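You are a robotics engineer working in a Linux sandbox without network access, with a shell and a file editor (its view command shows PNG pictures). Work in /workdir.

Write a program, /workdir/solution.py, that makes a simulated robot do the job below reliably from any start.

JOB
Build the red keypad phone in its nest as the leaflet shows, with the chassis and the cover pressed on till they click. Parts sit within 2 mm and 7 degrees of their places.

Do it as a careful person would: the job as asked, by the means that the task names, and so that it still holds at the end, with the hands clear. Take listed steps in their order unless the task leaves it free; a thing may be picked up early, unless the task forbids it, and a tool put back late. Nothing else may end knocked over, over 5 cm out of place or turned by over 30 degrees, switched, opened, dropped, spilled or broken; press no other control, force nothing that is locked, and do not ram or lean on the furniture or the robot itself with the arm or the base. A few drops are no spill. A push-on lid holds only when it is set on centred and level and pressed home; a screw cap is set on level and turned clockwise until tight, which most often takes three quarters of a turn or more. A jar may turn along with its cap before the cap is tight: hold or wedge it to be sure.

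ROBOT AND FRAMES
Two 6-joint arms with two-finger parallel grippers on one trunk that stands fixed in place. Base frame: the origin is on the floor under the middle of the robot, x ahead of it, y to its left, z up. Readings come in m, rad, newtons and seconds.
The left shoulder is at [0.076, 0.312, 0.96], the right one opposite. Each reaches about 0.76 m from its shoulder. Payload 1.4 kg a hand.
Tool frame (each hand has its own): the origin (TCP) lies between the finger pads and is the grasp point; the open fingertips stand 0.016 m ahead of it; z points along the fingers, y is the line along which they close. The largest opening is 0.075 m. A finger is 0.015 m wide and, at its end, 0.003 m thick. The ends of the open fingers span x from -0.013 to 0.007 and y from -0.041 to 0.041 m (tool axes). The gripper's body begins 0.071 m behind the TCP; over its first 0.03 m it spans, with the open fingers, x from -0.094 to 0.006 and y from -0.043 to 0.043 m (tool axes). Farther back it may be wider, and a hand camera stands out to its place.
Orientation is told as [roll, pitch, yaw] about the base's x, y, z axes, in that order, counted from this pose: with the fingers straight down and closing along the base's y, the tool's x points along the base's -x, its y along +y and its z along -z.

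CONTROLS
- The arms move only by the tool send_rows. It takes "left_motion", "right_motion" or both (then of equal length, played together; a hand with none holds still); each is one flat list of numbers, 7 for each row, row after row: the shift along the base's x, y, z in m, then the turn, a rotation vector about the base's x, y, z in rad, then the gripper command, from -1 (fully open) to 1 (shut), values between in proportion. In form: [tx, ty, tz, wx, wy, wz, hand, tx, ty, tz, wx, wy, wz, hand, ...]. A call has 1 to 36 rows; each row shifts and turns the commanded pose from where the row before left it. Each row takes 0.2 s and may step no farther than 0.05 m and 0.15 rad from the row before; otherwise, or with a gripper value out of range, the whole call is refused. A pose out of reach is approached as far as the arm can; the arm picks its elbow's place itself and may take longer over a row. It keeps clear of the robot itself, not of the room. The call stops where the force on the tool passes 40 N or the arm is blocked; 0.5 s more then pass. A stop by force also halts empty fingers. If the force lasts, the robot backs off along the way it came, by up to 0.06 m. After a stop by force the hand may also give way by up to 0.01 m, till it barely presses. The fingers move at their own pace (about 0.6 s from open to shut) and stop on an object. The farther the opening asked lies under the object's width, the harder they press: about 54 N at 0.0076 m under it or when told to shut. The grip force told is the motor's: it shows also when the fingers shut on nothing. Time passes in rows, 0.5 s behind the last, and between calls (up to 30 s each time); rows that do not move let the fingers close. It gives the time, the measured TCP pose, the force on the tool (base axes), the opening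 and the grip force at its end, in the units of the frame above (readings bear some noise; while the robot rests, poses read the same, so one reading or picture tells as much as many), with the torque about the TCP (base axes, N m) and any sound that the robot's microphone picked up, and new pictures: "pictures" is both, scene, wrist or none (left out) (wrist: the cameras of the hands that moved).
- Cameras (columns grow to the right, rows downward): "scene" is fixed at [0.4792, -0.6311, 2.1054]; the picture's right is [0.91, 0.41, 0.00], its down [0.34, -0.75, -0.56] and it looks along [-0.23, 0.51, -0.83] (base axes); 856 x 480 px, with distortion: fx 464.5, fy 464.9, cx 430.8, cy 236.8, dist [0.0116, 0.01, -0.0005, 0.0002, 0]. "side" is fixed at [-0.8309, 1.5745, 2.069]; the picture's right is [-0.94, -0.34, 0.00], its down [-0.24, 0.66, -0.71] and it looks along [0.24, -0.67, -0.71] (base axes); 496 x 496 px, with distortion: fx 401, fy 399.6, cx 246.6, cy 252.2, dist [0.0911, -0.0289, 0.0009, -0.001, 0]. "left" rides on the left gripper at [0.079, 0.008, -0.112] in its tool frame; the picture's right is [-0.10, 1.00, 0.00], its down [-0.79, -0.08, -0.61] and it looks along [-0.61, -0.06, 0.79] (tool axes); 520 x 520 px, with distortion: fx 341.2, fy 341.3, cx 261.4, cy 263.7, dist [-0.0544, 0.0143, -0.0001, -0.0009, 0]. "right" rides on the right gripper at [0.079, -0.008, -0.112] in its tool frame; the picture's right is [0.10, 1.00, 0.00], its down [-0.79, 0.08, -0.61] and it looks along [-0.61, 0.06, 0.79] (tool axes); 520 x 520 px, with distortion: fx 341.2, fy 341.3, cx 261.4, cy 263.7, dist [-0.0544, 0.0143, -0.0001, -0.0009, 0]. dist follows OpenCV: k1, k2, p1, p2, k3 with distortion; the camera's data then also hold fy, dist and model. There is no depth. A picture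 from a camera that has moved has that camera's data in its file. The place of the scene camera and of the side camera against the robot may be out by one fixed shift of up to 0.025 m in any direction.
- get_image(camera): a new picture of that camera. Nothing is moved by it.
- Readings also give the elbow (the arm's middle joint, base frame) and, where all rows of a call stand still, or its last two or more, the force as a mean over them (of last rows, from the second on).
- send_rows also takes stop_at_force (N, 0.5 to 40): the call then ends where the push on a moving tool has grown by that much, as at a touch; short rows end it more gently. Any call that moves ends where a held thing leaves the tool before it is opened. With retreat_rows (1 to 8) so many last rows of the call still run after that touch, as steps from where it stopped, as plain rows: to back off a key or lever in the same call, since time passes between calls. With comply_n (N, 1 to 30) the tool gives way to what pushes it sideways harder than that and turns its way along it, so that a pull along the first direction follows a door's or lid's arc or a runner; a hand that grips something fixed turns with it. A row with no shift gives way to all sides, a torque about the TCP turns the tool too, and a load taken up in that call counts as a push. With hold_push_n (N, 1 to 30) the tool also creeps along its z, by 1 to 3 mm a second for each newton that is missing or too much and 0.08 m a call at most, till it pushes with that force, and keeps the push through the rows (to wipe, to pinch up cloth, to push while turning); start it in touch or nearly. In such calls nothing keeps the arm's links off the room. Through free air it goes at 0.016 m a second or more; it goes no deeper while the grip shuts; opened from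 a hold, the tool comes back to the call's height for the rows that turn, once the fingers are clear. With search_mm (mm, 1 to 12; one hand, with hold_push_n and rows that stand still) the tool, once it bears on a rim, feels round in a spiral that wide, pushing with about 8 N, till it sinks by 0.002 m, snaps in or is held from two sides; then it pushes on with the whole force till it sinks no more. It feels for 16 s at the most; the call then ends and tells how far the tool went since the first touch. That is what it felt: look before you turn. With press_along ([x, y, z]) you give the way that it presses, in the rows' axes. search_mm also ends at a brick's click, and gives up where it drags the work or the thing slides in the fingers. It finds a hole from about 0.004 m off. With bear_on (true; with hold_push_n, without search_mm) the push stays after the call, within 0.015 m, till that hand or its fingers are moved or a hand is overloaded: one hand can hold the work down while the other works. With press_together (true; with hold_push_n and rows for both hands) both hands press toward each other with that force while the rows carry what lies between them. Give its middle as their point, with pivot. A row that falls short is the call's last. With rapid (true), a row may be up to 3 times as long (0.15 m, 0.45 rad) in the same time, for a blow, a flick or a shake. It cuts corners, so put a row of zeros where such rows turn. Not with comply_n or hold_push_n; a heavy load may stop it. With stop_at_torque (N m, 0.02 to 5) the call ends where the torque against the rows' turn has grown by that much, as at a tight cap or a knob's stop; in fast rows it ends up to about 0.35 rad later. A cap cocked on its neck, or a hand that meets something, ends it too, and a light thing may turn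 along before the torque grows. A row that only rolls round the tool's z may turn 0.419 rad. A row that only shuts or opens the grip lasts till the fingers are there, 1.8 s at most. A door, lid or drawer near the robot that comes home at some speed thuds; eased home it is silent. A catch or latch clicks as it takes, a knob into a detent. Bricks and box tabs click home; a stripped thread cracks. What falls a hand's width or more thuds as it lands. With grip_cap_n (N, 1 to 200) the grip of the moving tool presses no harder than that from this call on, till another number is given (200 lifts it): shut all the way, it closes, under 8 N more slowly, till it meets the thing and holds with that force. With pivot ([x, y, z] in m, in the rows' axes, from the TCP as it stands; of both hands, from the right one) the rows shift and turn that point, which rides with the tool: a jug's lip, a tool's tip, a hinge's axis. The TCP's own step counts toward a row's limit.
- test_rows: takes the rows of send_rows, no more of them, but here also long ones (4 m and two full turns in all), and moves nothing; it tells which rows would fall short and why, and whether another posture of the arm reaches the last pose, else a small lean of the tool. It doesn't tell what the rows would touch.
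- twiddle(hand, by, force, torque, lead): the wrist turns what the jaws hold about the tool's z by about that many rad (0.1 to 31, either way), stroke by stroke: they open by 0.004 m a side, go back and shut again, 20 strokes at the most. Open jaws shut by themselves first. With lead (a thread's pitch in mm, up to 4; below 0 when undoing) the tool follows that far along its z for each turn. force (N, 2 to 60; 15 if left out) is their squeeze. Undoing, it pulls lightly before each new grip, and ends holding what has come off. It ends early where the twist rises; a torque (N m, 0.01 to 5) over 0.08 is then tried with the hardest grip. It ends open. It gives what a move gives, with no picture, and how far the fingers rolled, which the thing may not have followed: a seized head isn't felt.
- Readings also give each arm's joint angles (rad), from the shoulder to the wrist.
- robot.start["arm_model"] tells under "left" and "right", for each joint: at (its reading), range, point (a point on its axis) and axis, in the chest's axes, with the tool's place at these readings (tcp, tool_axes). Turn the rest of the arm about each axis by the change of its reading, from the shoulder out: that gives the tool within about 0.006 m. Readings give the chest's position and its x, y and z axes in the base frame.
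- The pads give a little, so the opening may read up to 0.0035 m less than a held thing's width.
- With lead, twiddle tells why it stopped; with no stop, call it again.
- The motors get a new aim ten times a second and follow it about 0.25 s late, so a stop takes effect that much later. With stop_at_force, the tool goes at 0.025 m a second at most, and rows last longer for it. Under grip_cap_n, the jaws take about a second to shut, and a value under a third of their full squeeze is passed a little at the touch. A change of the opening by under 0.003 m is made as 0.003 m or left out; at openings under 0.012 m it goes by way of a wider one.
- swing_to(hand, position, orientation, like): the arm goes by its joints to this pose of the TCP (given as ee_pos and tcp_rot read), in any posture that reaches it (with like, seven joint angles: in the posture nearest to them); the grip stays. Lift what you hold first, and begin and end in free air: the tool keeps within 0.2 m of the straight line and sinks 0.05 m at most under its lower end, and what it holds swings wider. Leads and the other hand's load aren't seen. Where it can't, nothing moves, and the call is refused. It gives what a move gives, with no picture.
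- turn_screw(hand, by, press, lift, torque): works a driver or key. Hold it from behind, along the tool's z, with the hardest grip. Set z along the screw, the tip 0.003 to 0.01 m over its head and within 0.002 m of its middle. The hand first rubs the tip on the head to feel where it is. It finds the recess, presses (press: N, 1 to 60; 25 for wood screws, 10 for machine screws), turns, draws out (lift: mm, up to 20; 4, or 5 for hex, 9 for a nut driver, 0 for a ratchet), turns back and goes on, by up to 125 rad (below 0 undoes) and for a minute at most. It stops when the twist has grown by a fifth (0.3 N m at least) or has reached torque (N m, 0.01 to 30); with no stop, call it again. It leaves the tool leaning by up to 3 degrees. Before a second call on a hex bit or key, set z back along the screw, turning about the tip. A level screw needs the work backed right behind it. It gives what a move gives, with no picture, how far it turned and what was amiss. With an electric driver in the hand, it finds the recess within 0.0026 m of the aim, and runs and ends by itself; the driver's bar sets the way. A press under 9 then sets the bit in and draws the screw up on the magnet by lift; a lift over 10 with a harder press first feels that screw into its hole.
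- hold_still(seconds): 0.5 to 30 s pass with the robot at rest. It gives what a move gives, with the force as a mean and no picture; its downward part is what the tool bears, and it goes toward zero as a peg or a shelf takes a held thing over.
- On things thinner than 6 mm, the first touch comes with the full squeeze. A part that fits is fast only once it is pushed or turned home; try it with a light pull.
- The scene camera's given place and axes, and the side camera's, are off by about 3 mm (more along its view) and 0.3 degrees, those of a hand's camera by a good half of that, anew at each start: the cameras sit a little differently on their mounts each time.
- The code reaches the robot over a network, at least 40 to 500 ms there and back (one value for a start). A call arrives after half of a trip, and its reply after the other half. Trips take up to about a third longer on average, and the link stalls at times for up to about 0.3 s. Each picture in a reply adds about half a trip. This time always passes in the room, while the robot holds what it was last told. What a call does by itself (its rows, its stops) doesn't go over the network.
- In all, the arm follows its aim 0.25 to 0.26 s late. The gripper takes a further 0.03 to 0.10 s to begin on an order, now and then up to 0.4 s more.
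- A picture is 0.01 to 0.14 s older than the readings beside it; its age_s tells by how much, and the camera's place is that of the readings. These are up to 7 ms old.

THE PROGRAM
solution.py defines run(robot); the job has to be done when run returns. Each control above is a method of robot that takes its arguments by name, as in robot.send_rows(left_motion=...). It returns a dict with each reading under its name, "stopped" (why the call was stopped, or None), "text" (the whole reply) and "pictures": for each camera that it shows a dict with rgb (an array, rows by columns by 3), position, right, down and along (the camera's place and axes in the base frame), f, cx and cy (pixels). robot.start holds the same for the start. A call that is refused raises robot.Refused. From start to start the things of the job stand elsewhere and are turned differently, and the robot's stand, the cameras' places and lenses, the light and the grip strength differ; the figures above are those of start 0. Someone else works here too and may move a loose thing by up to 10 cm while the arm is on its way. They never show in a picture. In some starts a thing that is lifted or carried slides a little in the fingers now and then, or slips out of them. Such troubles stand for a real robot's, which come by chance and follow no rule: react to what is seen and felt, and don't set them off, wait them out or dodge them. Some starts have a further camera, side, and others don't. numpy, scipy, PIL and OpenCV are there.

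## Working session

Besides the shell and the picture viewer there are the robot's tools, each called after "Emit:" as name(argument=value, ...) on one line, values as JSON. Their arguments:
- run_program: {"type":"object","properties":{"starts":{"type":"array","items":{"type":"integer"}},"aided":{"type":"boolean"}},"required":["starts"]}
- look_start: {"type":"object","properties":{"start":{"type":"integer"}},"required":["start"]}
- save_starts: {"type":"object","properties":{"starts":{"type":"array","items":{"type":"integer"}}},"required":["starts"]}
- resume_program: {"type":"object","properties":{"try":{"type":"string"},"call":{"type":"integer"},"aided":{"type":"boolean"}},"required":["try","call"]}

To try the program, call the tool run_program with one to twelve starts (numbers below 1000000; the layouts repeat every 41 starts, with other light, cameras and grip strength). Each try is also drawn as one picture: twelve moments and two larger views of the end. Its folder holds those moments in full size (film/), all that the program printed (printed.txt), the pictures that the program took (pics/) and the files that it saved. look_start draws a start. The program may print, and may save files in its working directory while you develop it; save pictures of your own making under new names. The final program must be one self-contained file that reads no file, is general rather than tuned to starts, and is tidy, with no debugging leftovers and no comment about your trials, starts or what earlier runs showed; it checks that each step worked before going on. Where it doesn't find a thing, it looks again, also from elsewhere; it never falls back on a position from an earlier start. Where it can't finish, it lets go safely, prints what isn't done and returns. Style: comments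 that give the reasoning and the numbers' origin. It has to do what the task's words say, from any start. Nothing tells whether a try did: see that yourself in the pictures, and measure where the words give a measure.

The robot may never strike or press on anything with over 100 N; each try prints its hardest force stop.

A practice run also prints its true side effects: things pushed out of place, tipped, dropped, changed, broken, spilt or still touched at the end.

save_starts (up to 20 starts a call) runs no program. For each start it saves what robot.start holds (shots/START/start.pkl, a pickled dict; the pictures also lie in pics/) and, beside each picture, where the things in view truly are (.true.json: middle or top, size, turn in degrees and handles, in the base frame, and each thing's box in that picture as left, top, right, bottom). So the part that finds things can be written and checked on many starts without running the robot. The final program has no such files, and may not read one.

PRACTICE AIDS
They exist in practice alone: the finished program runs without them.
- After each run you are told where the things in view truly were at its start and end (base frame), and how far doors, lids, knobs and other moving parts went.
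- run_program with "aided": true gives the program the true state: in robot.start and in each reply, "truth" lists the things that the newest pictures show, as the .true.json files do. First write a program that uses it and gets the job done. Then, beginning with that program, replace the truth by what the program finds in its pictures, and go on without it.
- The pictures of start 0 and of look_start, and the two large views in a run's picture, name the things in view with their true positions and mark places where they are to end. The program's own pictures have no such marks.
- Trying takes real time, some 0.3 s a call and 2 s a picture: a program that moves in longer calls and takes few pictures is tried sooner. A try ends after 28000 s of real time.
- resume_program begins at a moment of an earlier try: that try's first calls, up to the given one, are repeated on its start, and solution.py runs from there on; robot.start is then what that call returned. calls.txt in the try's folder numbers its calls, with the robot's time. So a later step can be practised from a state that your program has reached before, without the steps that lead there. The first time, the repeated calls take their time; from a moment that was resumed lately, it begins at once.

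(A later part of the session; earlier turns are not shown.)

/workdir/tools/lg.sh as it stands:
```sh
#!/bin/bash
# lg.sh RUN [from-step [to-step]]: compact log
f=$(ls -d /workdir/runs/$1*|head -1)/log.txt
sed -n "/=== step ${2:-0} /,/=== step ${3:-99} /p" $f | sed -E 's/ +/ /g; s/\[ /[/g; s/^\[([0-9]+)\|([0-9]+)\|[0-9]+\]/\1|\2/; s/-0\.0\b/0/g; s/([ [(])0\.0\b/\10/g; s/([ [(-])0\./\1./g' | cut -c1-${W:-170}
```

Emit:
run_program(starts=[82,83,84,89,90,95,98,102,107,112,117,121], aided=true)

```text
start 82: the program ran to its end; ended at 2253 s after 1600 calls; force stops 0; side effects: none; picture: runs/040_start82/film.png
truly, at the start (base frame, m): face shell middle [0.364, 0.348, 0.755], turned -106.0 degrees; earpiece middle [0.596, 0.327, 0.752], turned -106.0 degrees; display middle [0.533, 0.344, 0.752], turned -106.0 degrees; keypad middle [0.51, 0.264, 0.752], turned -106.0 degrees; microphone middle [0.574, 0.246, 0.752], turned -106.0 degrees; main board middle [0.446, 0.325, 0.751], turned -106.0 degrees; camera middle [0.591, -0.109, 0.753], turned -84.0 degrees; torch lamp middle [0.595, -0.153, 0.753], turned -84.0 degrees; loudspeaker middle [0.536, -0.24, 0.753], turned -84.0 degrees; vibration motor middle [0.6, -0.197, 0.753], turned -84.0 degrees; small battery middle [0.524, -0.126, 0.753], turned -84.0 degrees; aerial middle [0.531, -0.188, 0.753], turned -84.0 degrees; test card middle [0.605, -0.24, 0.75], turned -84.0 degrees; chassis middle [0.339, -0.117, 0.748], turned -85.0 degrees; battery cover middle [0.462, -0.248, 0.747], turned 77.0 degrees; blue parts mat middle [0.478, -0.187, 0.745], turned -84.0 degrees
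truly, at the end (base frame, m): face shell middle [0.484, 0.06, 0.753], turned -90.0 degrees; display middle [0.484, 0.083, 0.752], turned -90.0 degrees; keypad middle [0.485, 0.036, 0.752], turned -90.0 degrees; main board middle [0.484, 0.06, 0.756], turned -90.0 degrees; camera middle [0.591, -0.109, 0.753], turned -84.0 degrees; torch lamp middle [0.409, 0.06, 0.743], turned -60.0 degrees; loudspeaker middle [0.536, -0.24, 0.753], turned -84.0 degrees; vibration motor middle [0.485, 0.077, 0.762], turned -90.0 degrees; small battery middle [0.524, -0.126, 0.753], turned -84.0 degrees; aerial middle [0.531, -0.188, 0.753], turned -84.0 degrees; test card middle [0.605, -0.24, 0.75], turned -84.0 degrees; chassis middle [0.484, 0.06, 0.758], turned -90.0 degrees; battery cover middle [0.462, -0.248, 0.747], turned 77.0 degrees; blue parts mat middle [0.478, -0.187, 0.745], turned -84.0 degrees; blue parts mat middle [0.468, 0.319, 0.745], turned -106.0 degrees; keypad phone leaflet middle [0.792, 0.056, 0.873], turned -97.0 degrees
    reply = self.robot.send_rows(**{**rows, 'pictures': 'wrist' if first + 36 >= len(aims) else 'none', **options})
  File "solution.py", line 1765, in call
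    if s.n > CONFIG.get('most', 1200): raise RuntimeError('call budget')
                                       ^^^^^^^^^^^^^^^^^^^^^^^^^^^^^^^^^
RuntimeError: call budget

start 83: the program ran to its end; ended at 1734 s after 856 calls; force stops 0; side effects: none; picture: runs/040_start83/film.png
truly, at the start (base frame, m): face shell middle [0.309, 0.392, 0.755], turned -99.0 degrees; earpiece middle [0.543, 0.4, 0.752], turned -99.0 degrees; display middle [0.478, 0.409, 0.752], turned -99.0 degrees; keypad middle [0.465, 0.326, 0.752], turned -99.0 degrees; microphone middle [0.53, 0.317, 0.752], turned -99.0 degrees; main board middle [0.394, 0.379, 0.751], turned -99.0 degrees; camera middle [0.541, -0.04, 0.753], turned -77.0 degrees; torch lamp middle [0.551, -0.083, 0.753], turned -77.0 degrees; loudspeaker middle [0.503, -0.176, 0.753], turned -77.0 degrees; vibration motor middle [0.561, -0.126, 0.753], turned -77.0 degrees; small battery middle [0.477, -0.065, 0.753], turned -77.0 degrees; aerial middle [0.491, -0.125, 0.753], turned -77.0 degrees; test card middle [0.571, -0.168, 0.75], turned -77.0 degrees; chassis middle [0.294, 0.164, 0.746], turned -125.0 degrees; battery cover middle [0.389, -0.081, 0.747], turned 82.0 degrees; blue parts mat middle [0.416, 0.376, 0.745], turned -99.0 degrees
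truly, at the end (base frame, m): face shell middle [0.434, 0.111, 0.753], turned -90.0 degrees; display middle [0.435, 0.134, 0.752], turned -90.0 degrees; keypad middle [0.434, 0.087, 0.752], turned -90.0 degrees; main board middle [0.435, 0.111, 0.756], turned -90.0 degrees; small battery middle [0.434, 0.083, 0.762], turned -90.0 degrees; chassis middle [0.434, 0.111, 0.758], turned -90.0 degrees; battery cover middle [0.435, 0.111, 0.765], turned -90.0 degrees; blue parts mat middle [0.416, 0.376, 0.745], turned -99.0 degrees; thumb nut middle [0.319, 0.544, 0.747], turned -90.0 degrees; stop sleeve middle [0.389, 0.554, 0.752], turned -90.0 degrees; thumb nut middle [0.319, 0.602, 0.747], turned -90.0 degrees; stop sleeve middle [0.389, 0.606, 0.752], turned -90.0 degrees; thumb nut middle [0.319, 0.66, 0.747], turned -90.0 degrees; stop sleeve middle [0.389, 0.658, 0.752], turned -90.0 degrees; blue parts mat middle [0.439, -0.131, 0.745], turned -77.0 degrees; thumb nut middle [0.319, 0.718, 0.747], turned -90.0 degrees
done 856 221

start 84: the program ran to its end; ended at 1266 s after 609 calls; force stops 0; side effects: none; picture: runs/040_start84/film.png
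truly, at the start (base frame, m): face shell middle [0.28, 0.214, 0.755], turned -95.0 degrees; earpiece middle [0.513, 0.235, 0.752], turned -95.0 degrees; display middle [0.447, 0.241, 0.752], turned -95.0 degrees; keypad middle [0.44, 0.158, 0.752], turned -95.0 degrees; microphone middle [0.506, 0.152, 0.752], turned -95.0 degrees; main board middle [0.366, 0.206, 0.751], turned -95.0 degrees; camera middle [0.488, -0.126, 0.753], turned -97.0 degrees; torch lamp middle [0.483, -0.17, 0.753], turned -97.0 degrees; loudspeaker middle [0.406, -0.241, 0.753], turned -97.0 degrees; vibration motor middle [0.478, -0.213, 0.753], turned -97.0 degrees; small battery middle [0.42, -0.128, 0.753], turned -97.0 degrees; aerial middle [0.412, -0.189, 0.753], turned -97.0 degrees; test card middle [0.473, -0.257, 0.75], turned -97.0 degrees; chassis middle [0.245, -0.129, 0.749], turned -83.0 degrees; battery cover middle [0.599, -0.301, 0.744], turned 19.0 degrees; blue parts mat middle [0.388, 0.204, 0.745], turned -95.0 degrees
truly, at the end (base frame, m): face shell middle [0.384, 0.01, 0.753], turned -90.0 degrees; display middle [0.385, 0.033, 0.752], turned -90.0 degrees; keypad middle [0.384, -0.015, 0.752], turned -90.0 degrees; main board middle [0.384, 0.009, 0.756], turned -90.0 degrees; small battery middle [0.385, -0.018, 0.762], turned -90.0 degrees; chassis middle [0.384, 0.01, 0.758], turned -91.0 degrees; battery cover middle [0.384, 0.01, 0.763], turned -90.0 degrees; thumb nut middle [0.269, 0.444, 0.747], turned -90.0 degrees; stop sleeve middle [0.339, 0.454, 0.752], turned -90.0 degrees; thumb nut middle [0.269, 0.502, 0.747], turned -90.0 degrees; stop sleeve middle [0.339, 0.506, 0.752], turned -90.0 degrees; thumb nut middle [0.269, 0.56, 0.747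], turned -90.0 degrees; stop sleeve middle [0.339, 0.558, 0.752], turned -90.0 degrees; blue parts mat middle [0.368, 0.226, 0.745], turned -92.0 degrees; stop sleeve middle [0.339, 0.61, 0.752], turned -90.0 degrees; thumb nut middle [0.269, 0.618, 0.747], turned -90.0 degrees
done 609 165

start 89: the program ran to its end; ended at 3337 s after 1600 calls; force stops 0; side effects: none; picture: runs/040_start89/film.png
truly, at the start (base frame, m): face shell middle [0.28, 0.222, 0.755], turned -78.0 degrees; earpiece middle [0.496, 0.313, 0.752], turned -78.0 degrees; display middle [0.431, 0.299, 0.752], turned -78.0 degrees; keypad middle [0.449, 0.217, 0.752], turned -78.0 degrees; main board middle [0.364, 0.241, 0.751], turned -78.0 degrees; camera middle [0.606, -0.177, 0.753], turned -98.0 degrees; loudspeaker middle [0.521, -0.291, 0.753], turned -98.0 degrees; vibration motor middle [0.594, -0.264, 0.753], turned -98.0 degrees; small battery middle [0.537, -0.178, 0.753], turned -98.0 degrees; aerial middle [0.528, -0.239, 0.753], turned -98.0 degrees; chassis middle [0.296, -0.01, 0.746], turned -63.0 degrees; battery cover middle [0.403, -0.215, 0.747], turned -115.0 degrees; blue parts mat middle [0.385, 0.246, 0.745], turned -78.0 degrees; blue parts mat middle [0.478, -0.226, 0.745], turned -98.0 degrees; thumb nut middle [0.319, 0.444, 0.747], turned -90.0 degrees; stop sleeve middle [0.389, 0.454, 0.752], turned -90.0 degrees
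truly, at the end (base frame, m): face shell middle [0.434, 0.01, 0.753], turned -90.0 degrees; display middle [0.434, 0.033, 0.752], turned -90.0 degrees; keypad middle [0.434, -0.014, 0.752], turned -90.0 degrees; main board middle [0.434, 0.01, 0.756], turned -90.0 degrees; camera middle [0.425, 0.061, 0.762], turned -89.0 degrees; torch lamp middle [0.449, 0.06, 0.762], turned -89.0 degrees; loudspeaker middle [0.434, 0.043, 0.762], turned -90.0 degrees; vibration motor middle [0.433, 0.028, 0.762], turned -90.0 degrees; small battery middle [0.537, -0.178, 0.753], turned -98.0 degrees; aerial middle [0.434, -0.044, 0.762], turned -90.0 degrees; test card middle [0.434, 0.012, 0.762], turned -90.0 degrees; chassis middle [0.434, 0.01, 0.758], turned -89.0 degrees; battery cover middle [0.403, -0.215, 0.747], turned -115.0 degrees; thumb nut middle [0.319, 0.444, 0.747], turned -90.0 degrees; thumb nut middle [0.319, 0.502, 0.747], turned -90.0 degrees; stop sleeve middle [0.389, 0.454, 0.752], turned -90.0 degrees
    reply = self.robot.send_rows(**{**rows, 'pictures': 'wrist' if first + 36 >= len(aims) else 'none', **options})
  File "solution.py", line 1765, in call
    if s.n > CONFIG.get('most', 1200): raise RuntimeError('call budget')
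                                       ^^^^^^^^^^^^^^^^^^^^^^^^^^^^^^^^^
RuntimeError: call budget

start 90: the program ran to its end; ended at 1699 s after 894 calls; force stops 0; side effects: none; picture: runs/040_start90/film.png
truly, at the start (base frame, m): face shell middle [0.28, 0.078, 0.755], turned -77.0 degrees; display middle [0.431, 0.156, 0.752], turned -77.0 degrees; keypad middle [0.45, 0.074, 0.752], turned -77.0 degrees; microphone middle [0.514, 0.089, 0.752], turned -77.0 degrees; main board middle [0.364, 0.097, 0.751], turned -77.0 degrees; camera middle [0.478, -0.275, 0.753], turned -93.0 degrees; torch lamp middle [0.475, -0.319, 0.753], turned -93.0 degrees; loudspeaker middle [0.403, -0.395, 0.753], turned -93.0 degrees; vibration motor middle [0.473, -0.363, 0.753], turned -93.0 degrees; small battery middle [0.41, -0.281, 0.753], turned -93.0 degrees; aerial middle [0.406, -0.343, 0.753], turned -93.0 degrees; test card middle [0.47, -0.407, 0.75], turned -93.0 degrees; chassis middle [0.234, -0.143, 0.746], turned -34.0 degrees; battery cover middle [0.236, -0.385, 0.747], turned 104.0 degrees; stop sleeve middle [0.339, 0.354, 0.752], turned -90.0 degrees; stop sleeve middle [0.339, 0.406, 0.752], turned -90.0 degrees
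truly, at the end (base frame, m): face shell middle [0.384, -0.09, 0.753], turned -90.0 degrees; earpiece middle [0.385, -0.038, 0.752], turned -90.0 degrees; display middle [0.385, -0.067, 0.752], turned -90.0 degrees; keypad middle [0.385, -0.115, 0.752], turned -90.0 degrees; microphone middle [0.385, -0.145, 0.752], turned -90.0 degrees; main board middle [0.385, -0.091, 0.756], turned -90.0 degrees; small battery middle [0.385, -0.118, 0.762], turned -90.0 degrees; chassis middle [0.384, -0.09, 0.758], turned -90.0 degrees; battery cover middle [0.384, -0.09, 0.763], turned -90.0 degrees; thumb nut middle [0.269, 0.402, 0.747], turned -90.0 degrees; stop sleeve middle [0.339, 0.406, 0.752], turned -90.0 degrees; thumb nut middle [0.269, 0.344, 0.747], turned -90.0 degrees; stop sleeve middle [0.339, 0.354, 0.752], turned -90.0 degrees; thumb nut middle [0.269, 0.46, 0.747], turned -90.0 degrees; stop sleeve middle [0.339, 0.458, 0.752], turned -90.0 degrees; blue parts mat middle [0.354, -0.334, 0.745], turned -93.0 degrees
done 894 224

start 95: the program ran to its end; ended at 1291 s after 674 calls; force stops 0; side effects: none; picture: runs/040_start95/film.png
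truly, at the start (base frame, m): face shell middle [0.302, 0.17, 0.755], turned -98.0 degrees; earpiece middle [0.535, 0.18, 0.752], turned -98.0 degrees; display middle [0.47, 0.189, 0.752], turned -98.0 degrees; keypad middle [0.458, 0.106, 0.752], turned -98.0 degrees; microphone middle [0.524, 0.097, 0.752], turned -98.0 degrees; main board middle [0.387, 0.158, 0.751], turned -98.0 degrees; camera middle [0.537, -0.158, 0.753], turned -87.0 degrees; torch lamp middle [0.54, -0.202, 0.753], turned -87.0 degrees; loudspeaker middle [0.476, -0.285, 0.753], turned -87.0 degrees; vibration motor middle [0.542, -0.246, 0.753], turned -87.0 degrees; small battery middle [0.47, -0.171, 0.753], turned -87.0 degrees; aerial middle [0.473, -0.233, 0.753], turned -87.0 degrees; test card middle [0.544, -0.29, 0.75], turned -87.0 degrees; chassis middle [0.405, -0.385, 0.746], turned -173.0 degrees; battery cover middle [0.299, -0.098, 0.746], turned 54.0 degrees; blue parts mat middle [0.421, -0.23, 0.745], turned -87.0 degrees
truly, at the end (base frame, m): face shell middle [0.434, -0.04, 0.753], turned -90.0 degrees; earpiece middle [0.434, 0.012, 0.752], turned -90.0 degrees; display middle [0.434, -0.017, 0.752], turned -90.0 degrees; keypad middle [0.435, -0.065, 0.752], turned -90.0 degrees; main board middle [0.392, -0.044, 0.751], turned -65.0 degrees; camera middle [0.537, -0.158, 0.753], turned -87.0 degrees; loudspeaker middle [0.476, -0.285, 0.753], turned -87.0 degrees; vibration motor middle [0.542, -0.246, 0.753], turned -87.0 degrees; small battery middle [0.47, -0.171, 0.753], turned -87.0 degrees; aerial middle [0.473, -0.233, 0.753], turned -87.0 degrees; test card middle [0.544, -0.29, 0.75], turned -87.0 degrees; chassis middle [0.435, -0.04, 0.76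], turned -91.0 degrees; battery cover middle [0.299, -0.098, 0.746], turned 54.0 degrees; blue parts mat middle [0.421, -0.23, 0.745], turned -87.0 degrees; thumb nut middle [0.319, 0.394, 0.747], turned -90.0 degrees; thumb nut middle [0.319, 0.452, 0.747], turned -90.0 degrees
    self.press(step, self.grip)
    ~~~~~~~~~~^^^^^^^^^^^^^^^^^
  File "solution.py", line 1670, in press
    raise Trouble(f'the {part.name} does not click')
<run_path>.Trouble: the chassis does not click

start 98: the program ran to its end; ended at 571 s after 284 calls; force stops 0; side effects: none; picture: runs/040_start98/film.png
truly, at the start (base frame, m): face shell middle [0.318, 0.322, 0.755], turned -100.0 degrees; display middle [0.487, 0.334, 0.752], turned -100.0 degrees; keypad middle [0.473, 0.252, 0.752], turned -100.0 degrees; main board middle [0.403, 0.307, 0.751], turned -100.0 degrees; camera middle [0.54, -0.121, 0.753], turned -86.0 degrees; torch lamp middle [0.543, -0.165, 0.753], turned -86.0 degrees; loudspeaker middle [0.48, -0.249, 0.753], turned -86.0 degrees; vibration motor middle [0.546, -0.209, 0.753], turned -86.0 degrees; small battery middle [0.473, -0.135, 0.753], turned -86.0 degrees; aerial middle [0.477, -0.197, 0.753], turned -86.0 degrees; test card middle [0.549, -0.253, 0.75], turned -86.0 degrees; chassis middle [0.289, -0.131, 0.749], turned 110.0 degrees; battery cover middle [0.306, -0.264, 0.747], turned -147.0 degrees; blue parts mat middle [0.425, 0.303, 0.745], turned -100.0 degrees; blue parts mat middle [0.425, -0.195, 0.745], turned -86.0 degrees; thumb nut middle [0.319, 0.494, 0.747], turned -90.0 degrees
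truly, at the end (base frame, m): face shell middle [0.335, 0.063, 0.745], turned -115.0 degrees; earpiece middle [0.357, 0.111, 0.744], turned -115.0 degrees; display middle [0.487, 0.334, 0.752], turned -100.0 degrees; keypad middle [0.343, 0.059, 0.746], turned -120.0 degrees; microphone middle [0.312, 0.014, 0.744], turned -115.0 degrees; main board middle [0.403, 0.307, 0.751], turned -100.0 degrees; camera middle [0.54, -0.121, 0.753], turned -86.0 degrees; loudspeaker middle [0.48, -0.249, 0.753], turned -86.0 degrees; small battery middle [0.473, -0.135, 0.753], turned -86.0 degrees; aerial middle [0.477, -0.197, 0.753], turned -86.0 degrees; test card middle [0.549, -0.253, 0.75], turned -86.0 degrees; chassis middle [0.289, -0.131, 0.749], turned 110.0 degrees; battery cover middle [0.306, -0.264, 0.747], turned -147.0 degrees; blue parts mat middle [0.425, 0.303, 0.745], turned -100.0 degrees; blue parts mat middle [0.425, -0.195, 0.745], turned -86.0 degrees; keypad phone leaflet middle [0.752, 0.074, 0.873], turned -84.0 degrees
    job.assemble(STEPS[i])
    ~~~~~~~~~~~~^^^^^^^^^^
  File "solution.py", line 1732, in assemble
    raise Trouble(f'the {step.part} does not go into its seat')
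<run_path>.Trouble: the keypad does not go into its seat

start 102: the program ran to its end; ended at 1870 s after 890 calls; force stops 0; side effects: none; picture: runs/040_start102/film.png
truly, at the start (base frame, m): face shell middle [0.237, 0.139, 0.755], turned -96.0 degrees; earpiece middle [0.47, 0.157, 0.752], turned -96.0 degrees; display middle [0.404, 0.164, 0.752], turned -96.0 degrees; keypad middle [0.395, 0.08, 0.752], turned -96.0 degrees; microphone middle [0.461, 0.073, 0.752], turned -96.0 degrees; main board middle [0.322, 0.13, 0.751], turned -96.0 degrees; camera middle [0.484, -0.242, 0.753], turned -90.0 degrees; torch lamp middle [0.484, -0.286, 0.753], turned -90.0 degrees; loudspeaker middle [0.416, -0.366, 0.753], turned -90.0 degrees; vibration motor middle [0.484, -0.33, 0.753], turned -90.0 degrees; small battery middle [0.416, -0.252, 0.753], turned -90.0 degrees; aerial middle [0.416, -0.314, 0.753], turned -90.0 degrees; test card middle [0.484, -0.374, 0.75], turned -90.0 degrees; chassis middle [0.277, -0.093, 0.746], turned -95.0 degrees; battery cover middle [0.234, -0.363, 0.747], turned -46.0 degrees; blue parts mat middle [0.344, 0.128, 0.745], turned -96.0 degrees
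truly, at the end (base frame, m): face shell middle [0.384, -0.09, 0.753], turned -90.0 degrees; display middle [0.385, -0.066, 0.752], turned -90.0 degrees; keypad middle [0.385, -0.113, 0.752], turned -90.0 degrees; main board middle [0.385, -0.089, 0.756], turned -90.0 degrees; small battery middle [0.385, -0.117, 0.762], turned -90.0 degrees; chassis middle [0.384, -0.09, 0.758], turned -90.0 degrees; battery cover middle [0.384, -0.09, 0.763], turned -90.0 degrees; thumb nut middle [0.269, 0.402, 0.747], turned -90.0 degrees; stop sleeve middle [0.339, 0.406, 0.752], turned -90.0 degrees; thumb nut middle [0.269, 0.344, 0.747], turned -90.0 degrees; thumb nut middle [0.269, 0.46, 0.747], turned -90.0 degrees; stop sleeve middle [0.339, 0.354, 0.752], turned -90.0 degrees; stop sleeve middle [0.339, 0.458, 0.752], turned -90.0 degrees; thumb nut middle [0.269, 0.518, 0.747], turned -90.0 degrees; stop sleeve middle [0.339, 0.51, 0.752], turned -90.0 degrees; blue parts mat middle [0.364, -0.308, 0.745], turned -90.0 degrees
done 890 208

start 107: the program ran to its end; ended at 2166 s after 976 calls; force stops 0; side effects: none; picture: runs/040_start107/film.png
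truly, at the start (base frame, m): face shell middle [0.317, 0.188, 0.755], turned -88.0 degrees; display middle [0.48, 0.234, 0.752], turned -88.0 degrees; keypad middle [0.482, 0.15, 0.752], turned -88.0 degrees; microphone middle [0.548, 0.152, 0.752], turned -88.0 degrees; main board middle [0.403, 0.19, 0.751], turned -88.0 degrees; camera middle [0.534, -0.192, 0.753], turned -90.0 degrees; torch lamp middle [0.534, -0.236, 0.753], turned -90.0 degrees; loudspeaker middle [0.466, -0.316, 0.753], turned -90.0 degrees; vibration motor middle [0.534, -0.28, 0.753], turned -90.0 degrees; small battery middle [0.466, -0.202, 0.753], turned -90.0 degrees; aerial middle [0.466, -0.264, 0.753], turned -90.0 degrees; test card middle [0.534, -0.324, 0.75], turned -90.0 degrees; chassis middle [0.538, -0.399, 0.746], turned -163.0 degrees; battery cover middle [0.29, -0.076, 0.744], turned -65.0 degrees; blue parts mat middle [0.425, 0.191, 0.745], turned -88.0 degrees; thumb nut middle [0.319, 0.394, 0.747], turned -90.0 degrees
truly, at the end (base frame, m): face shell middle [0.434, -0.04, 0.753], turned -90.0 degrees; display middle [0.434, -0.016, 0.752], turned -90.0 degrees; keypad middle [0.434, -0.063, 0.752], turned -90.0 degrees; main board middle [0.434, -0.04, 0.756], turned -90.0 degrees; camera middle [0.427, 0.011, 0.762], turned -90.0 degrees; torch lamp middle [0.45, 0.01, 0.762], turned -91.0 degrees; loudspeaker middle [0.434, -0.007, 0.762], turned -90.0 degrees; vibration motor middle [0.434, -0.022, 0.762], turned -90.0 degrees; small battery middle [0.466, -0.202, 0.753], turned -90.0 degrees; aerial middle [0.434, -0.093, 0.762], turned -90.0 degrees; test card middle [0.434, -0.038, 0.762], turned -91.0 degrees; chassis middle [0.434, -0.04, 0.758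], turned -90.0 degrees; battery cover middle [0.29, -0.076, 0.744], turned -65.0 degrees; thumb nut middle [0.319, 0.394, 0.747], turned -90.0 degrees; thumb nut middle [0.319, 0.452, 0.747], turned -90.0 degrees; thumb nut middle [0.319, 0.51, 0.747], turned -90.0 degrees
    if self.fit_part(step, failed):
       ~~~~~~~~~~~~~^^^^^^^^^^^^^^
  File "solution.py", line 1700, in fit_part
    raise Stuck(f'the {step.part} does not go into its seat')
<run_path>.Stuck: the test card does not go into its seat

start 112: the program ran to its end; ended at 1591 s after 925 calls; force stops 0; side effects: none; picture: runs/040_start112/film.png
truly, at the start (base frame, m): face shell middle [0.287, 0.346, 0.755], turned -103.0 degrees; earpiece middle [0.52, 0.334, 0.752], turned -103.0 degrees; display middle [0.456, 0.349, 0.752], turned -103.0 degrees; keypad middle [0.437, 0.267, 0.752], turned -103.0 degrees; main board middle [0.371, 0.326, 0.751], turned -103.0 degrees; camera middle [0.556, -0.072, 0.753], turned -89.0 degrees; torch lamp middle [0.557, -0.116, 0.753], turned -89.0 degrees; loudspeaker middle [0.49, -0.197, 0.753], turned -89.0 degrees; vibration motor middle [0.558, -0.16, 0.753], turned -89.0 degrees; small battery middle [0.488, -0.083, 0.753], turned -89.0 degrees; aerial middle [0.489, -0.145, 0.753], turned -89.0 degrees; test card middle [0.558, -0.204, 0.75], turned -89.0 degrees; chassis middle [0.303, -0.004, 0.747], turned -123.0 degrees; battery cover middle [0.463, -0.291, 0.744], turned 170.0 degrees; blue parts mat middle [0.392, 0.321, 0.745], turned -103.0 degrees; blue parts mat middle [0.437, -0.14, 0.745], turned -89.0 degrees
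truly, at the end (base frame, m): face shell middle [0.434, 0.061, 0.753], turned -90.0 degrees; display middle [0.434, 0.084, 0.752], turned -90.0 degrees; keypad middle [0.434, 0.036, 0.752], turned -90.0 degrees; main board middle [0.434, 0.06, 0.756], turned -90.0 degrees; camera middle [0.426, 0.111, 0.762], turned -90.0 degrees; torch lamp middle [0.45, 0.111, 0.762], turned -90.0 degrees; loudspeaker middle [0.434, 0.094, 0.762], turned -90.0 degrees; vibration motor middle [0.435, 0.078, 0.762], turned -91.0 degrees; small battery middle [0.434, 0.033, 0.762], turned -90.0 degrees; chassis middle [0.434, 0.061, 0.758], turned -90.0 degrees; battery cover middle [0.434, 0.061, 0.763], turned -90.0 degrees; thumb nut middle [0.319, 0.494, 0.747], turned -90.0 degrees; blue parts mat middle [0.392, 0.321, 0.745], turned -103.0 degrees; stop sleeve middle [0.389, 0.504, 0.752], turned -90.0 degrees; thumb nut middle [0.319, 0.552, 0.747], turned -90.0 degrees; stop sleeve middle [0.389, 0.556, 0.752], turned -90.0 degrees
done 925 226

start 117: the program ran to its end; ended at 1997 s after 1033 calls; force stops 0; side effects: none; picture: runs/040_start117/film.png
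truly, at the start (base frame, m): face shell middle [0.233, 0.17, 0.755], turned -76.0 degrees; earpiece middle [0.445, 0.268, 0.752], turned -76.0 degrees; display middle [0.381, 0.252, 0.752], turned -76.0 degrees; keypad middle [0.402, 0.17, 0.752], turned -76.0 degrees; microphone middle [0.466, 0.187, 0.752], turned -76.0 degrees; main board middle [0.316, 0.192, 0.751], turned -76.0 degrees; camera middle [0.46, -0.138, 0.753], turned -99.0 degrees; torch lamp middle [0.453, -0.181, 0.753], turned -99.0 degrees; loudspeaker middle [0.373, -0.249, 0.753], turned -99.0 degrees; vibration motor middle [0.446, -0.225, 0.753], turned -99.0 degrees; small battery middle [0.391, -0.137, 0.753], turned -99.0 degrees; aerial middle [0.381, -0.198, 0.753], turned -99.0 degrees; test card middle [0.439, -0.268, 0.75], turned -99.0 degrees; chassis middle [0.242, -0.062, 0.748], turned 62.0 degrees; battery cover middle [0.326, -0.298, 0.746], turned -5.0 degrees; blue parts mat middle [0.331, -0.184, 0.745], turned -99.0 degrees
truly, at the end (base frame, m): face shell middle [0.384, 0.01, 0.753], turned -90.0 degrees; display middle [0.384, 0.034, 0.752], turned -90.0 degrees; keypad middle [0.385, -0.013, 0.752], turned -90.0 degrees; main board middle [0.385, 0.01, 0.756], turned -90.0 degrees; small battery middle [0.385, -0.017, 0.762], turned -90.0 degrees; chassis middle [0.384, 0.01, 0.758], turned -90.0 degrees; battery cover middle [0.384, 0.01, 0.763], turned -90.0 degrees; thumb nut middle [0.269, 0.444, 0.747], turned -90.0 degrees; stop sleeve middle [0.339, 0.454, 0.752], turned -90.0 degrees; thumb nut middle [0.269, 0.502, 0.747], turned -90.0 degrees; stop sleeve middle [0.339, 0.506, 0.752], turned -90.0 degrees; thumb nut middle [0.269, 0.56, 0.747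], turned -90.0 degrees; stop sleeve middle [0.339, 0.558, 0.752], turned -90.0 degrees; blue parts mat middle [0.338, 0.197, 0.745], turned -76.0 degrees; blue parts mat middle [0.331, -0.184, 0.745], turned -99.0 degrees; stop sleeve middle [0.339, 0.61, 0.752], turned -90.0 degrees
done 1033 237

start 121: the program ran to its end; ended at 2243 s after 1056 calls; force stops 0; side effects: none; picture: runs/040_start121/film.png
truly, at the start (base frame, m): face shell middle [0.343, 0.27, 0.755], turned -85.0 degrees; display middle [0.503, 0.326, 0.752], turned -85.0 degrees; keypad middle [0.51, 0.243, 0.752], turned -85.0 degrees; main board middle [0.429, 0.278, 0.751], turned -85.0 degrees; camera middle [0.642, -0.139, 0.753], turned -97.0 degrees; torch lamp middle [0.636, -0.183, 0.753], turned -97.0 degrees; loudspeaker middle [0.559, -0.254, 0.753], turned -97.0 degrees; vibration motor middle [0.631, -0.227, 0.753], turned -97.0 degrees; small battery middle [0.573, -0.14, 0.753], turned -97.0 degrees; aerial middle [0.565, -0.202, 0.753], turned -97.0 degrees; test card middle [0.625, -0.27, 0.75], turned -97.0 degrees; chassis middle [0.335, 0.075, 0.746], turned -41.0 degrees; battery cover middle [0.385, -0.17, 0.747], turned 145.0 degrees; thumb nut middle [0.369, 0.494, 0.747], turned -90.0 degrees; thumb nut middle [0.369, 0.552, 0.747], turned -90.0 degrees; stop sleeve middle [0.439, 0.504, 0.752], turned -90.0 degrees
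truly, at the end (base frame, m): face shell middle [0.484, 0.06, 0.753], turned -90.0 degrees; display middle [0.484, 0.083, 0.752], turned -90.0 degrees; keypad middle [0.484, 0.036, 0.752], turned -90.0 degrees; main board middle [0.484, 0.06, 0.756], turned -90.0 degrees; chassis middle [0.484, 0.06, 0.758], turned -90.0 degrees; battery cover middle [0.484, 0.06, 0.763], turned -89.0 degrees; thumb nut middle [0.369, 0.494, 0.747], turned -90.0 degrees; thumb nut middle [0.369, 0.552, 0.747], turned -90.0 degrees; stop sleeve middle [0.439, 0.504, 0.752], turned -90.0 degrees; blue parts mat middle [0.451, 0.28, 0.745], turned -85.0 degrees; stop sleeve middle [0.439, 0.556, 0.752], turned -90.0 degrees; thumb nut middle [0.369, 0.61, 0.747], turned -90.0 degrees; stop sleeve middle [0.439, 0.608, 0.752], turned -90.0 degrees; thumb nut middle [0.369, 0.668, 0.747], turned -90.0 degrees; stop sleeve middle [0.439, 0.66, 0.752], turned -90.0 degrees; blue parts mat middle [0.514, -0.189, 0.745], turned -97.0 degrees
done 1056 236
```

```bash
cd /workdir && for s in 82 83 84 89 90 95 98 102 107 112 117 121; do echo -n "$s: "; grep '=== step' runs/040_start$s/log.txt | sed -E 's/^\[([0-9]+)\|.*/\1/' | tr '\n' ' '; echo; grep -E 'TROUBLE' runs/040_start$s/log.txt | cut -c1-120 | head -5; done; tools/lg.sh 040_start83 14
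```

```text
82: 8 51 115 160 219 251 302 400 1512 
[1043|133|1510] TROUBLE the fingers get no hold on the vibration motor T[410 62 0 y-32 t0]
83: 7 36 72 111 159 202 238 278 333 427 527 552 624 715 782 855 
84: 7 50 78 120 150 180 203 263 296 337 370 425 451 494 550 608 
89: 7 58 101 164 232 278 316 372 727 760 842 878 941 
[1003|225|1965] TROUBLE the test card is not where it was T[435 12 27 y-88 t8]
[1083|247|2154] TROUBLE the fingers get no hold on the test card T[433 13 22 y-89 t0]
[1150|267|2315] TROUBLE the fingers get no hold on the test card T[434 12 22 y-89 t0]
[1218|287|2474] TROUBLE the fingers get no hold on the test card T[434 12 22 y-89 t0]
[1311|307|2674] TROUBLE the fingers get no hold on the test card T[434 13 22 y-90 t0]
90: 8 53 111 200 230 284 388 480 593 624 663 694 745 782 844 893 
[312|82|584] TROUBLE the main board is not where it was T[371 74 10 y-78 t0]
95: 8 31 99 151 249 304 383 
[530|134|1021] TROUBLE the chassis is not where it was T[394 -43 1 y-65 t12]
98: 7 52 138 218 
[235|55|426] TROUBLE the keypad is not where it was T[447 60 12 y-91 t0]
[256|63|483] TROUBLE the nest is not where it was T[343 59 4 y-120 t0]
[259|64|489] TROUBLE the nest is not where it was T[343 59 4 y-120 t0]
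[262|65|495] TROUBLE the nest is not where it was T[343 59 4 y-120 t0]
[265|66|501] TROUBLE the nest is not where it was T[343 59 4 y-120 t0]
102: 7 50 113 169 195 258 311 387 497 548 582 634 678 786 832 889 
[20|10|93] TROUBLE the face shell is not where it was T[234 137 10 y-97 t0]
107: 7 43 123 222 281 320 387 457 493 540 567 617 672 
[360|90|771] TROUBLE the nest is not where it was T[434 -39 14 y-90 t0]
112: 7 39 90 145 226 257 287 340 501 585 659 688 764 819 879 924 
117: 8 56 146 250 275 346 376 564 598 626 672 708 752 799 840 1032 
[754|181|1437] TROUBLE the right mat is not where it was T[439 -268 10 y-99 t0]
121: 7 54 101 173 220 243 296 362 431 503 588 700 847 879 968 1055 
[246|63|498] TROUBLE the left mat is not where it was T[429 278 10 y-85 t0]
[883|203|1850] TROUBLE the right mat is not where it was T[573 -141 10 y-97 t0]
782|200 === step 14 battery cover
785|200 grip right 0 0 staged
786|201 pick [-3.8 -10.2 30.4] (.87 96) .85
787|202 pick [-.4 -.1 9.6] (.89 119) .87
795|203 pick [-.4 -.3 -1.5] (.9 113) .87
796|204 held [-.3 0 1.4 -.2 -.3 -.2] slant 0 (.87 91) opening -.60 24.20 T[390 -81 3 y82 t0]
798|205 stage [-.8 1.1 .2 .1 .1 0] T[311 117 22 y-32 t0]
804|205 grip left 0 0 direct
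805|206 pick [-1.6 -.6 31.4] (.85 100) .83
806|207 pick [0 -.3 9.7] (.86 116) .84
813|208 pick [1.2 -.5 -.7] (.83 105) .84
814|209 held [1.3 .1 .8 -.8 -.2 .6] slant 0 (.85 100) opening -.60 22.90 T[310 118 0 y-32 t0]
815|210 over [2.7 .3 23.1 1.1 -.6 0] slid [0 -.1 .1 .6 -.3 -.2] (.88 99) T[434 108 43 y-90 t2]
826|211 hover [-.7 .6 5.4 .2 -.1 .3] slid [0 -.1 .1 .4 -.3 -.2] (.79 87) T[435 112 26 y-90 t1]
827|212 down [1.9 1.1 5.2 .6 -.3 -.1] slid [0 -.1 .1 .5 -.3 -.2] (.85 93) T[435 109 26 y-90 t1]
829|213 slide [.1 -2.1 3.6 -.5 .2 -.2] slid [0 -.1 .1 .4 -.3 -.2] (.83 95) T[432 111 24 y-90 t1]
831|214 slide [.4 -.7 1.8 0 .2 .1] slid [0 -.1 .1 .4 -.3 -.2] (.83 96) T[434 111 22 y-90 t1]
833|215 hover [-.2 -.1 5.6 -.2 .3 .1] slid [0 0 .1 .5 -.3 -.2] (.81 94) T[434 111 26 y-90 t1]
834|216 down [.6 1.5 .7 .5 -.1 -.2] slid [0 -.1 .1 .4 -.3 -.2] (.88 95) T[436 110 21 y-90 t1]
839|217 slide [.4 .4 -.4 -.4 .3 0] slid [0 -.1 .1 .4 -.3 -.2] (.8 94) T[435 111 20 y-90 t1]
844|219 rest [.2 .2 -.1 .1 .2 -.1] lift -.15 [7.7 6.3 6.3 6.2 5.8] .84 T[435 111 20 y-90 t0]
848|220 touch [.3 .8 -1.1]
849|220 push 7.70 16.00
850|220 push 13.30 32.00
851|220 push 20.00 48.00
852|220 push 26.20 64.00
853|220 reply: heard: snap
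853|220 push 31.80 77.20
854|220 reply: heard: pop
855|221 pressed [.1 .4 -.7 0 0 0] T[435 111 20 y-90 t0]
855|221 === step 15 end
```

```bash
cd /workdir && tools/lg.sh 040_start82 8 | head -60
```

```text
1512|179 === step 8 torch lamp
1515|179 grip right 90 25 staged
1516|180 pick [.4 .7 32.4] (1 75) .95
1517|181 pick [-.4 -.2 6.6] (.76 60) .89
1533|182 pick [-.1 1.0 .2] (.73 49) .85
1534|183 held [-.1 2.5 .4 -.2 -.2 .1] slant 0 (.72 34) opening -.90 27.70 T[595 -152 12 y-84 t0]
1536|184 stage [.8 -1.5 -2.6 -.1 -.3 -.3] T[408 58 27 y-60 t1]
1537|184 stage [-.8 5.0 -1.0 .9 .3 -.1] T[408 58 27 y-60 t1]
1541|185 staged [-.4 -4.1 -.1 0 0 -.7] (.96 64) T[409 61 0 y-60 t0]
1543|185 grip left 0 5 direct
1544|186 pick [-3.1 5.3 16.7] (1 76) .49
1545|187 pick [-.7 -.1 5.4] (.91 63) .33
1577|188 pick [-.2 2.1 -2.3] (.8 42) .36
```

```bash
cd /workdir && for s in 83 84 90 102 112 117 121; do echo "--$s"; W=100 tools/lg.sh 040_start$s 14 | grep -E 'push|heard|pressed|rest' | tr '\n' ';' ; echo; done; grep -l pop runs/*/log.txt; tools/lg.sh 040_start83 7 14 | grep -E '===|rest|heard|ramp'
```

```text
--83
844|219 rest [.2 .2 -.1 .1 .2 -.1] lift -.15 [7.7 6.3 6.3 6.2 5.8] .84 T[435 111 20 y-90 t0];849|220 push 7.70 16.00;850|220 push 13.30 32.00;851|220 push 20.00 48.00;852|220 push 26.20 64.00;853|220 reply: heard: snap;853|220 push 31.80 77.20;854|220 reply: heard: pop;855|221 pressed [.1 .4 -.7 0 0 0] T[435 111 20 y-90 t0];
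--84
599|163 rest [.3 -.2 -.5 .1 .1 .2] lift -.55 [7.8 5.0 4.8 4.2 5.2] .83 T[384 10 20 y-90 t0];604|164 push 8.00 16.00;605|164 push 13.40 32.00;606|164 reply: heard: snap;606|164 push 18.30 48.00;608|165 pressed [.2 .2 -1.0 0 0 .1] T[384 10 19 y-90 t0];
--90
884|222 rest [.7 -.1 .4 .4 .1 .1] lift .40 [9.3 7.7 8.2 8.0 7.1] .80 T[384 -90 20 y-90 t0];889|223 push 8.10 16.00;890|223 push 16.20 32.00;891|223 reply: heard: snap;891|223 push 22.70 48.00;893|224 pressed [.9 .2 -1.1 0 0 .1] T[384 -90 19 y-90 t0];
--102
873|206 rest [1.3 -.2 .4 -.9 .6 -.2] lift 1.03 [9.3 7.7 7.7 6.7 7.9] .85 T[384 -90 20 y-91 t0];885|207 push 8.10 16.00;886|207 push 18.20 32.00;887|207 reply: heard: snap;887|207 push 28.50 48.00;889|208 pressed [.9 .1 -.9 0 0 -.1] T[384 -90 19 y-90 t0];
--112
911|224 rest [-1.2 -.1 -1.3 .1 0 -.2] lift -1.30 [7.5 3.7 2.3 2.5 4.2] .83 T[434 60 20 y-90 t0];919|225 push 5.70 16.00;920|225 push 10.90 32.00;921|225 push 14.30 48.00;922|225 reply: heard: snap;922|225 push 18.60 64.00;924|226 pressed [-1.1 .1 -1.2 0 0 0] T[434 61 19 y-90 t0];
--117
1022|235 rest [0 0 .1 -1.2 .1 -.2] lift .57 [7.1 6.5 5.8 6.6 6.5] .84 T[384 10 20 y-90 t0];1028|236 push 7.60 16.00;1029|236 push 13.30 32.00;1030|236 reply: heard: snap;1030|236 push 17.80 48.00;1032|237 pressed [0 .4 -1.1 0 0 -.1] T[384 10 19 y-90 t0];
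--121
1036|234 rest [.3 -.2 .3 -.4 -.6 -.1] lift .69 [7.4 6.3 4.4 5.1 5.3] .81 T[483 60 20 y-88 t1];1048|235 push 5.80 16.00;1049|235 push 10.40 32.00;1050|235 push 16.10 48.00;1051|235 push 21.70 64.00;1052|235 push 26.30 80.00;1053|235 reply: heard: snap;1053|235 push 30.00 93.10;1055|236 pressed [.4 0 -1.2 0 0 .6] T[484 60 19 y-89 t0];
runs/040_start83/log.txt
278|82 === step 7 vibration motor
333|98 rest [.2 0 .1 -3.8 4.4 -1.0] lift .88 [8.2 4.9 4.5 6.8 7.1] .67 T[434 128 19 y-89 t0]
333|98 === step 8 torch lamp
427|118 rest [.3 -.4 .1 -.3 -.9 .7] lift .18 [11.5 10.0 10.0 10.0 9.7] .85 T[450 161 19 y-89 t0]
427|118 === step 9 camera
527|140 rest [.3 -.3 .5 -1.2 -1.9 .6] lift .79 [8.5 6.5 6.1 6.1 5.8] .82 T[425 161 19 y-90 t0]
527|140 === step 10 aerial
552|149 rest [0 .2 .1 .4 .7 0] lift .18 [10.4 7.3 8.7 9.4 7.9] .92 T[434 57 19 y-90 t0]
552|149 === step 11 loudspeaker
624|166 rest [.1 -.1 .1 -.4 .7 .1] lift .14 [10.2 8.7 8.4 8.3 8.3] .90 T[434 143 19 y-90 t0]
624|166 === step 12 test card
715|182 rest [.7 -.6 -.1 .8 -.3 -.7] lift -.03 [10.1 8.3 9.9 9.8 9.0] .95 T[433 113 22 y-90 t0]
715|182 === step 13 small battery
782|200 rest [-.3 -.5 -.2 .1 -.5 .2] lift -.17 [9.9 8.5 9.5 8.0 9.3] .73 T[433 83 19 y-90 t0]
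782|200 === step 14 battery cover
```

```bash
cd /workdir && tools/lg.sh 040_start82 7 8 | cut -c1-130 | awk 'NR<=45'; cat tools/q.py
```

```text
400|89 === step 7 vibration motor
403|89 grip right 90 25 staged
404|90 pick [.4 -1.0 35.5] (.74 82) .86
405|91 pick [1.7 1.6 1.8] (.75 77) .86
417|92 pick [.1 -.1 -.2] (.72 76) .87
418|93 held [0 -2.1 -4.3 -.2 .1 .1] slant 0 (.77 68) opening -.70 14.90 T[600 -196 10 y-84 t0]
419|94 pick [-2.0 .1 4.2] (.83 87) .86
426|95 pick [-.4 .1 .3] (.75 79) .87
427|96 held [0 -.6 -1.1 -.3 .1 .1] slant 0 (.59 41) opening -.70 11.90 T[600 -196 10 y-85 t0]
428|97 pick [-.6 .1 1.4] (.71 74) .86
437|98 pick [.3 .5 -.6] (.71 71) .86
438|99 held [.9 .5 .7 .1 0 .5] slant 0 (.51 32) opening -1.10 32.60 T[600 -196 10 y-85 t1]
440|100 stage [-.4 .8 -.5 .4 .2 .2] T[409 66 22 y-32 t1]
441|100 stage [-.2 1.9 -1.0 .2 .1 .2] T[409 66 22 y-32 t1]
445|101 staged [-.2 -1.2 -.1 0 0 -.6] (.69 77) T[411 63 0 y-31 t0]
447|101 grip left 0 5 direct
448|102 pick [-5.7 1.2 16.1] (.72 61) .47
449|103 pick [-.5 .1 4.9] (.67 86) .50
483|104 pick [.6 .2 -1.7] (.7 88) .45
513|105 pick [-.4 -1.5 -1.7] (.66 93) .49
543|106 pick [.5 -.7 -1.4] (.61 77) .47
544|107 held [.4 -.5 1.6 -.2 0 .6] slant 0 (.53 48) opening -.90 13.80 T[411 64 0 y-31 t0]
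545|108 pick [.3 .1 -1.7] (.56 83) .47
576|109 pick [-1.7 1.0 -2.6] (.59 94) .48
606|110 pick [-.6 1.4 -2.5] (.5 78) .48
636|111 pick [-.5 -.8 -3.1] (.48 80) .49
637|112 held [-.2 -.1 2.8 -.2 .6 -.3] slant 0 (.58 60) opening -.90 13.90 T[410 62 0 y-30 t0]
638|113 pick [0 -.2 -2.5] (.57 92) .46
680|114 pick [-.2 -.6 -2.6] (.57 93) .47
710|115 pick [0 .8 -2.7] (.58 89) .48
740|116 pick [.1 -1.5 -2.5] (.51 82) .48
741|117 held [.1 .2 2.3 .1 .2 -.6] slant 0 (.45 51) opening -.90 13.80 T[410 61 0 y-31 t0]
742|118 pick [-.1 -.5 -2.5] (.48 78) .49
773|119 pick [.6 2.4 -2.2] (.61 88) .47
803|120 pick [-1.4 1.1 -2.6] (.56 84) .49
833|121 pick [.4 -.6 -2.9] (.46 74) .46
834|122 held [.5 -.5 2.3 -.3 .4 -.7] slant 0 (.52 58) opening -.90 9.50 T[409 61 0 y-30 t0]
835|123 pick [.6 .1 -2.1] (.55 90) .47
877|124 pick [0 1.2 -2.2] (.6 97) .46
907|125 pick [-.7 -1.8 -2.3] (.6 90) .47
937|126 pick [-.1 .9 -2.2] (.57 91) .48
938|127 held [.4 -.2 2.0 .1 .2 .2] slant 0 (.51 56) opening -.90 14.30 T[410 62 0 y-31 t0]
939|128 pick [.1 0 -2.0] (.49 80) .47
981|129 pick [.2 -.5 -2.4] (.5 80) .47
1011|130 pick [.2 .6 -2.3] (.53 82) .48
import sys; sys.path.insert(0,'/workdir/tools')
from lib import *
def show(run,a,b,side):
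    print('==',run)
    for n,name,kw,o in replies(run):
        if a<=n<=b:
            ex=[l for l in o['text'].split('\n') if 'reach' in l or 'short' in l or 'stopped' in l]
            if name=='send_rows':
                r=np.array(kw[side+'_motion']).reshape(-1,7) if side+'_motion' in kw else np.zeros((1,7))
                print(n,len(r),(r[:,:3].sum(0)*1e3).round(1),(np.array(o[side+'_ee_pos'])*1e3).round(1),(np.array(o[side+'_tcp_rot'])/DEG).round(1),np.delete(o[side+'_joint angles'],2).round(2),'op %.1f'%(o[side+'_opening']*1e3),*[e[:330] for e in ex])
            else: print(n,name,*[e[:300] for e in ex])
show(sys.argv[1],int(sys.argv[2]),int(sys.argv[3]),sys.argv[4])
```

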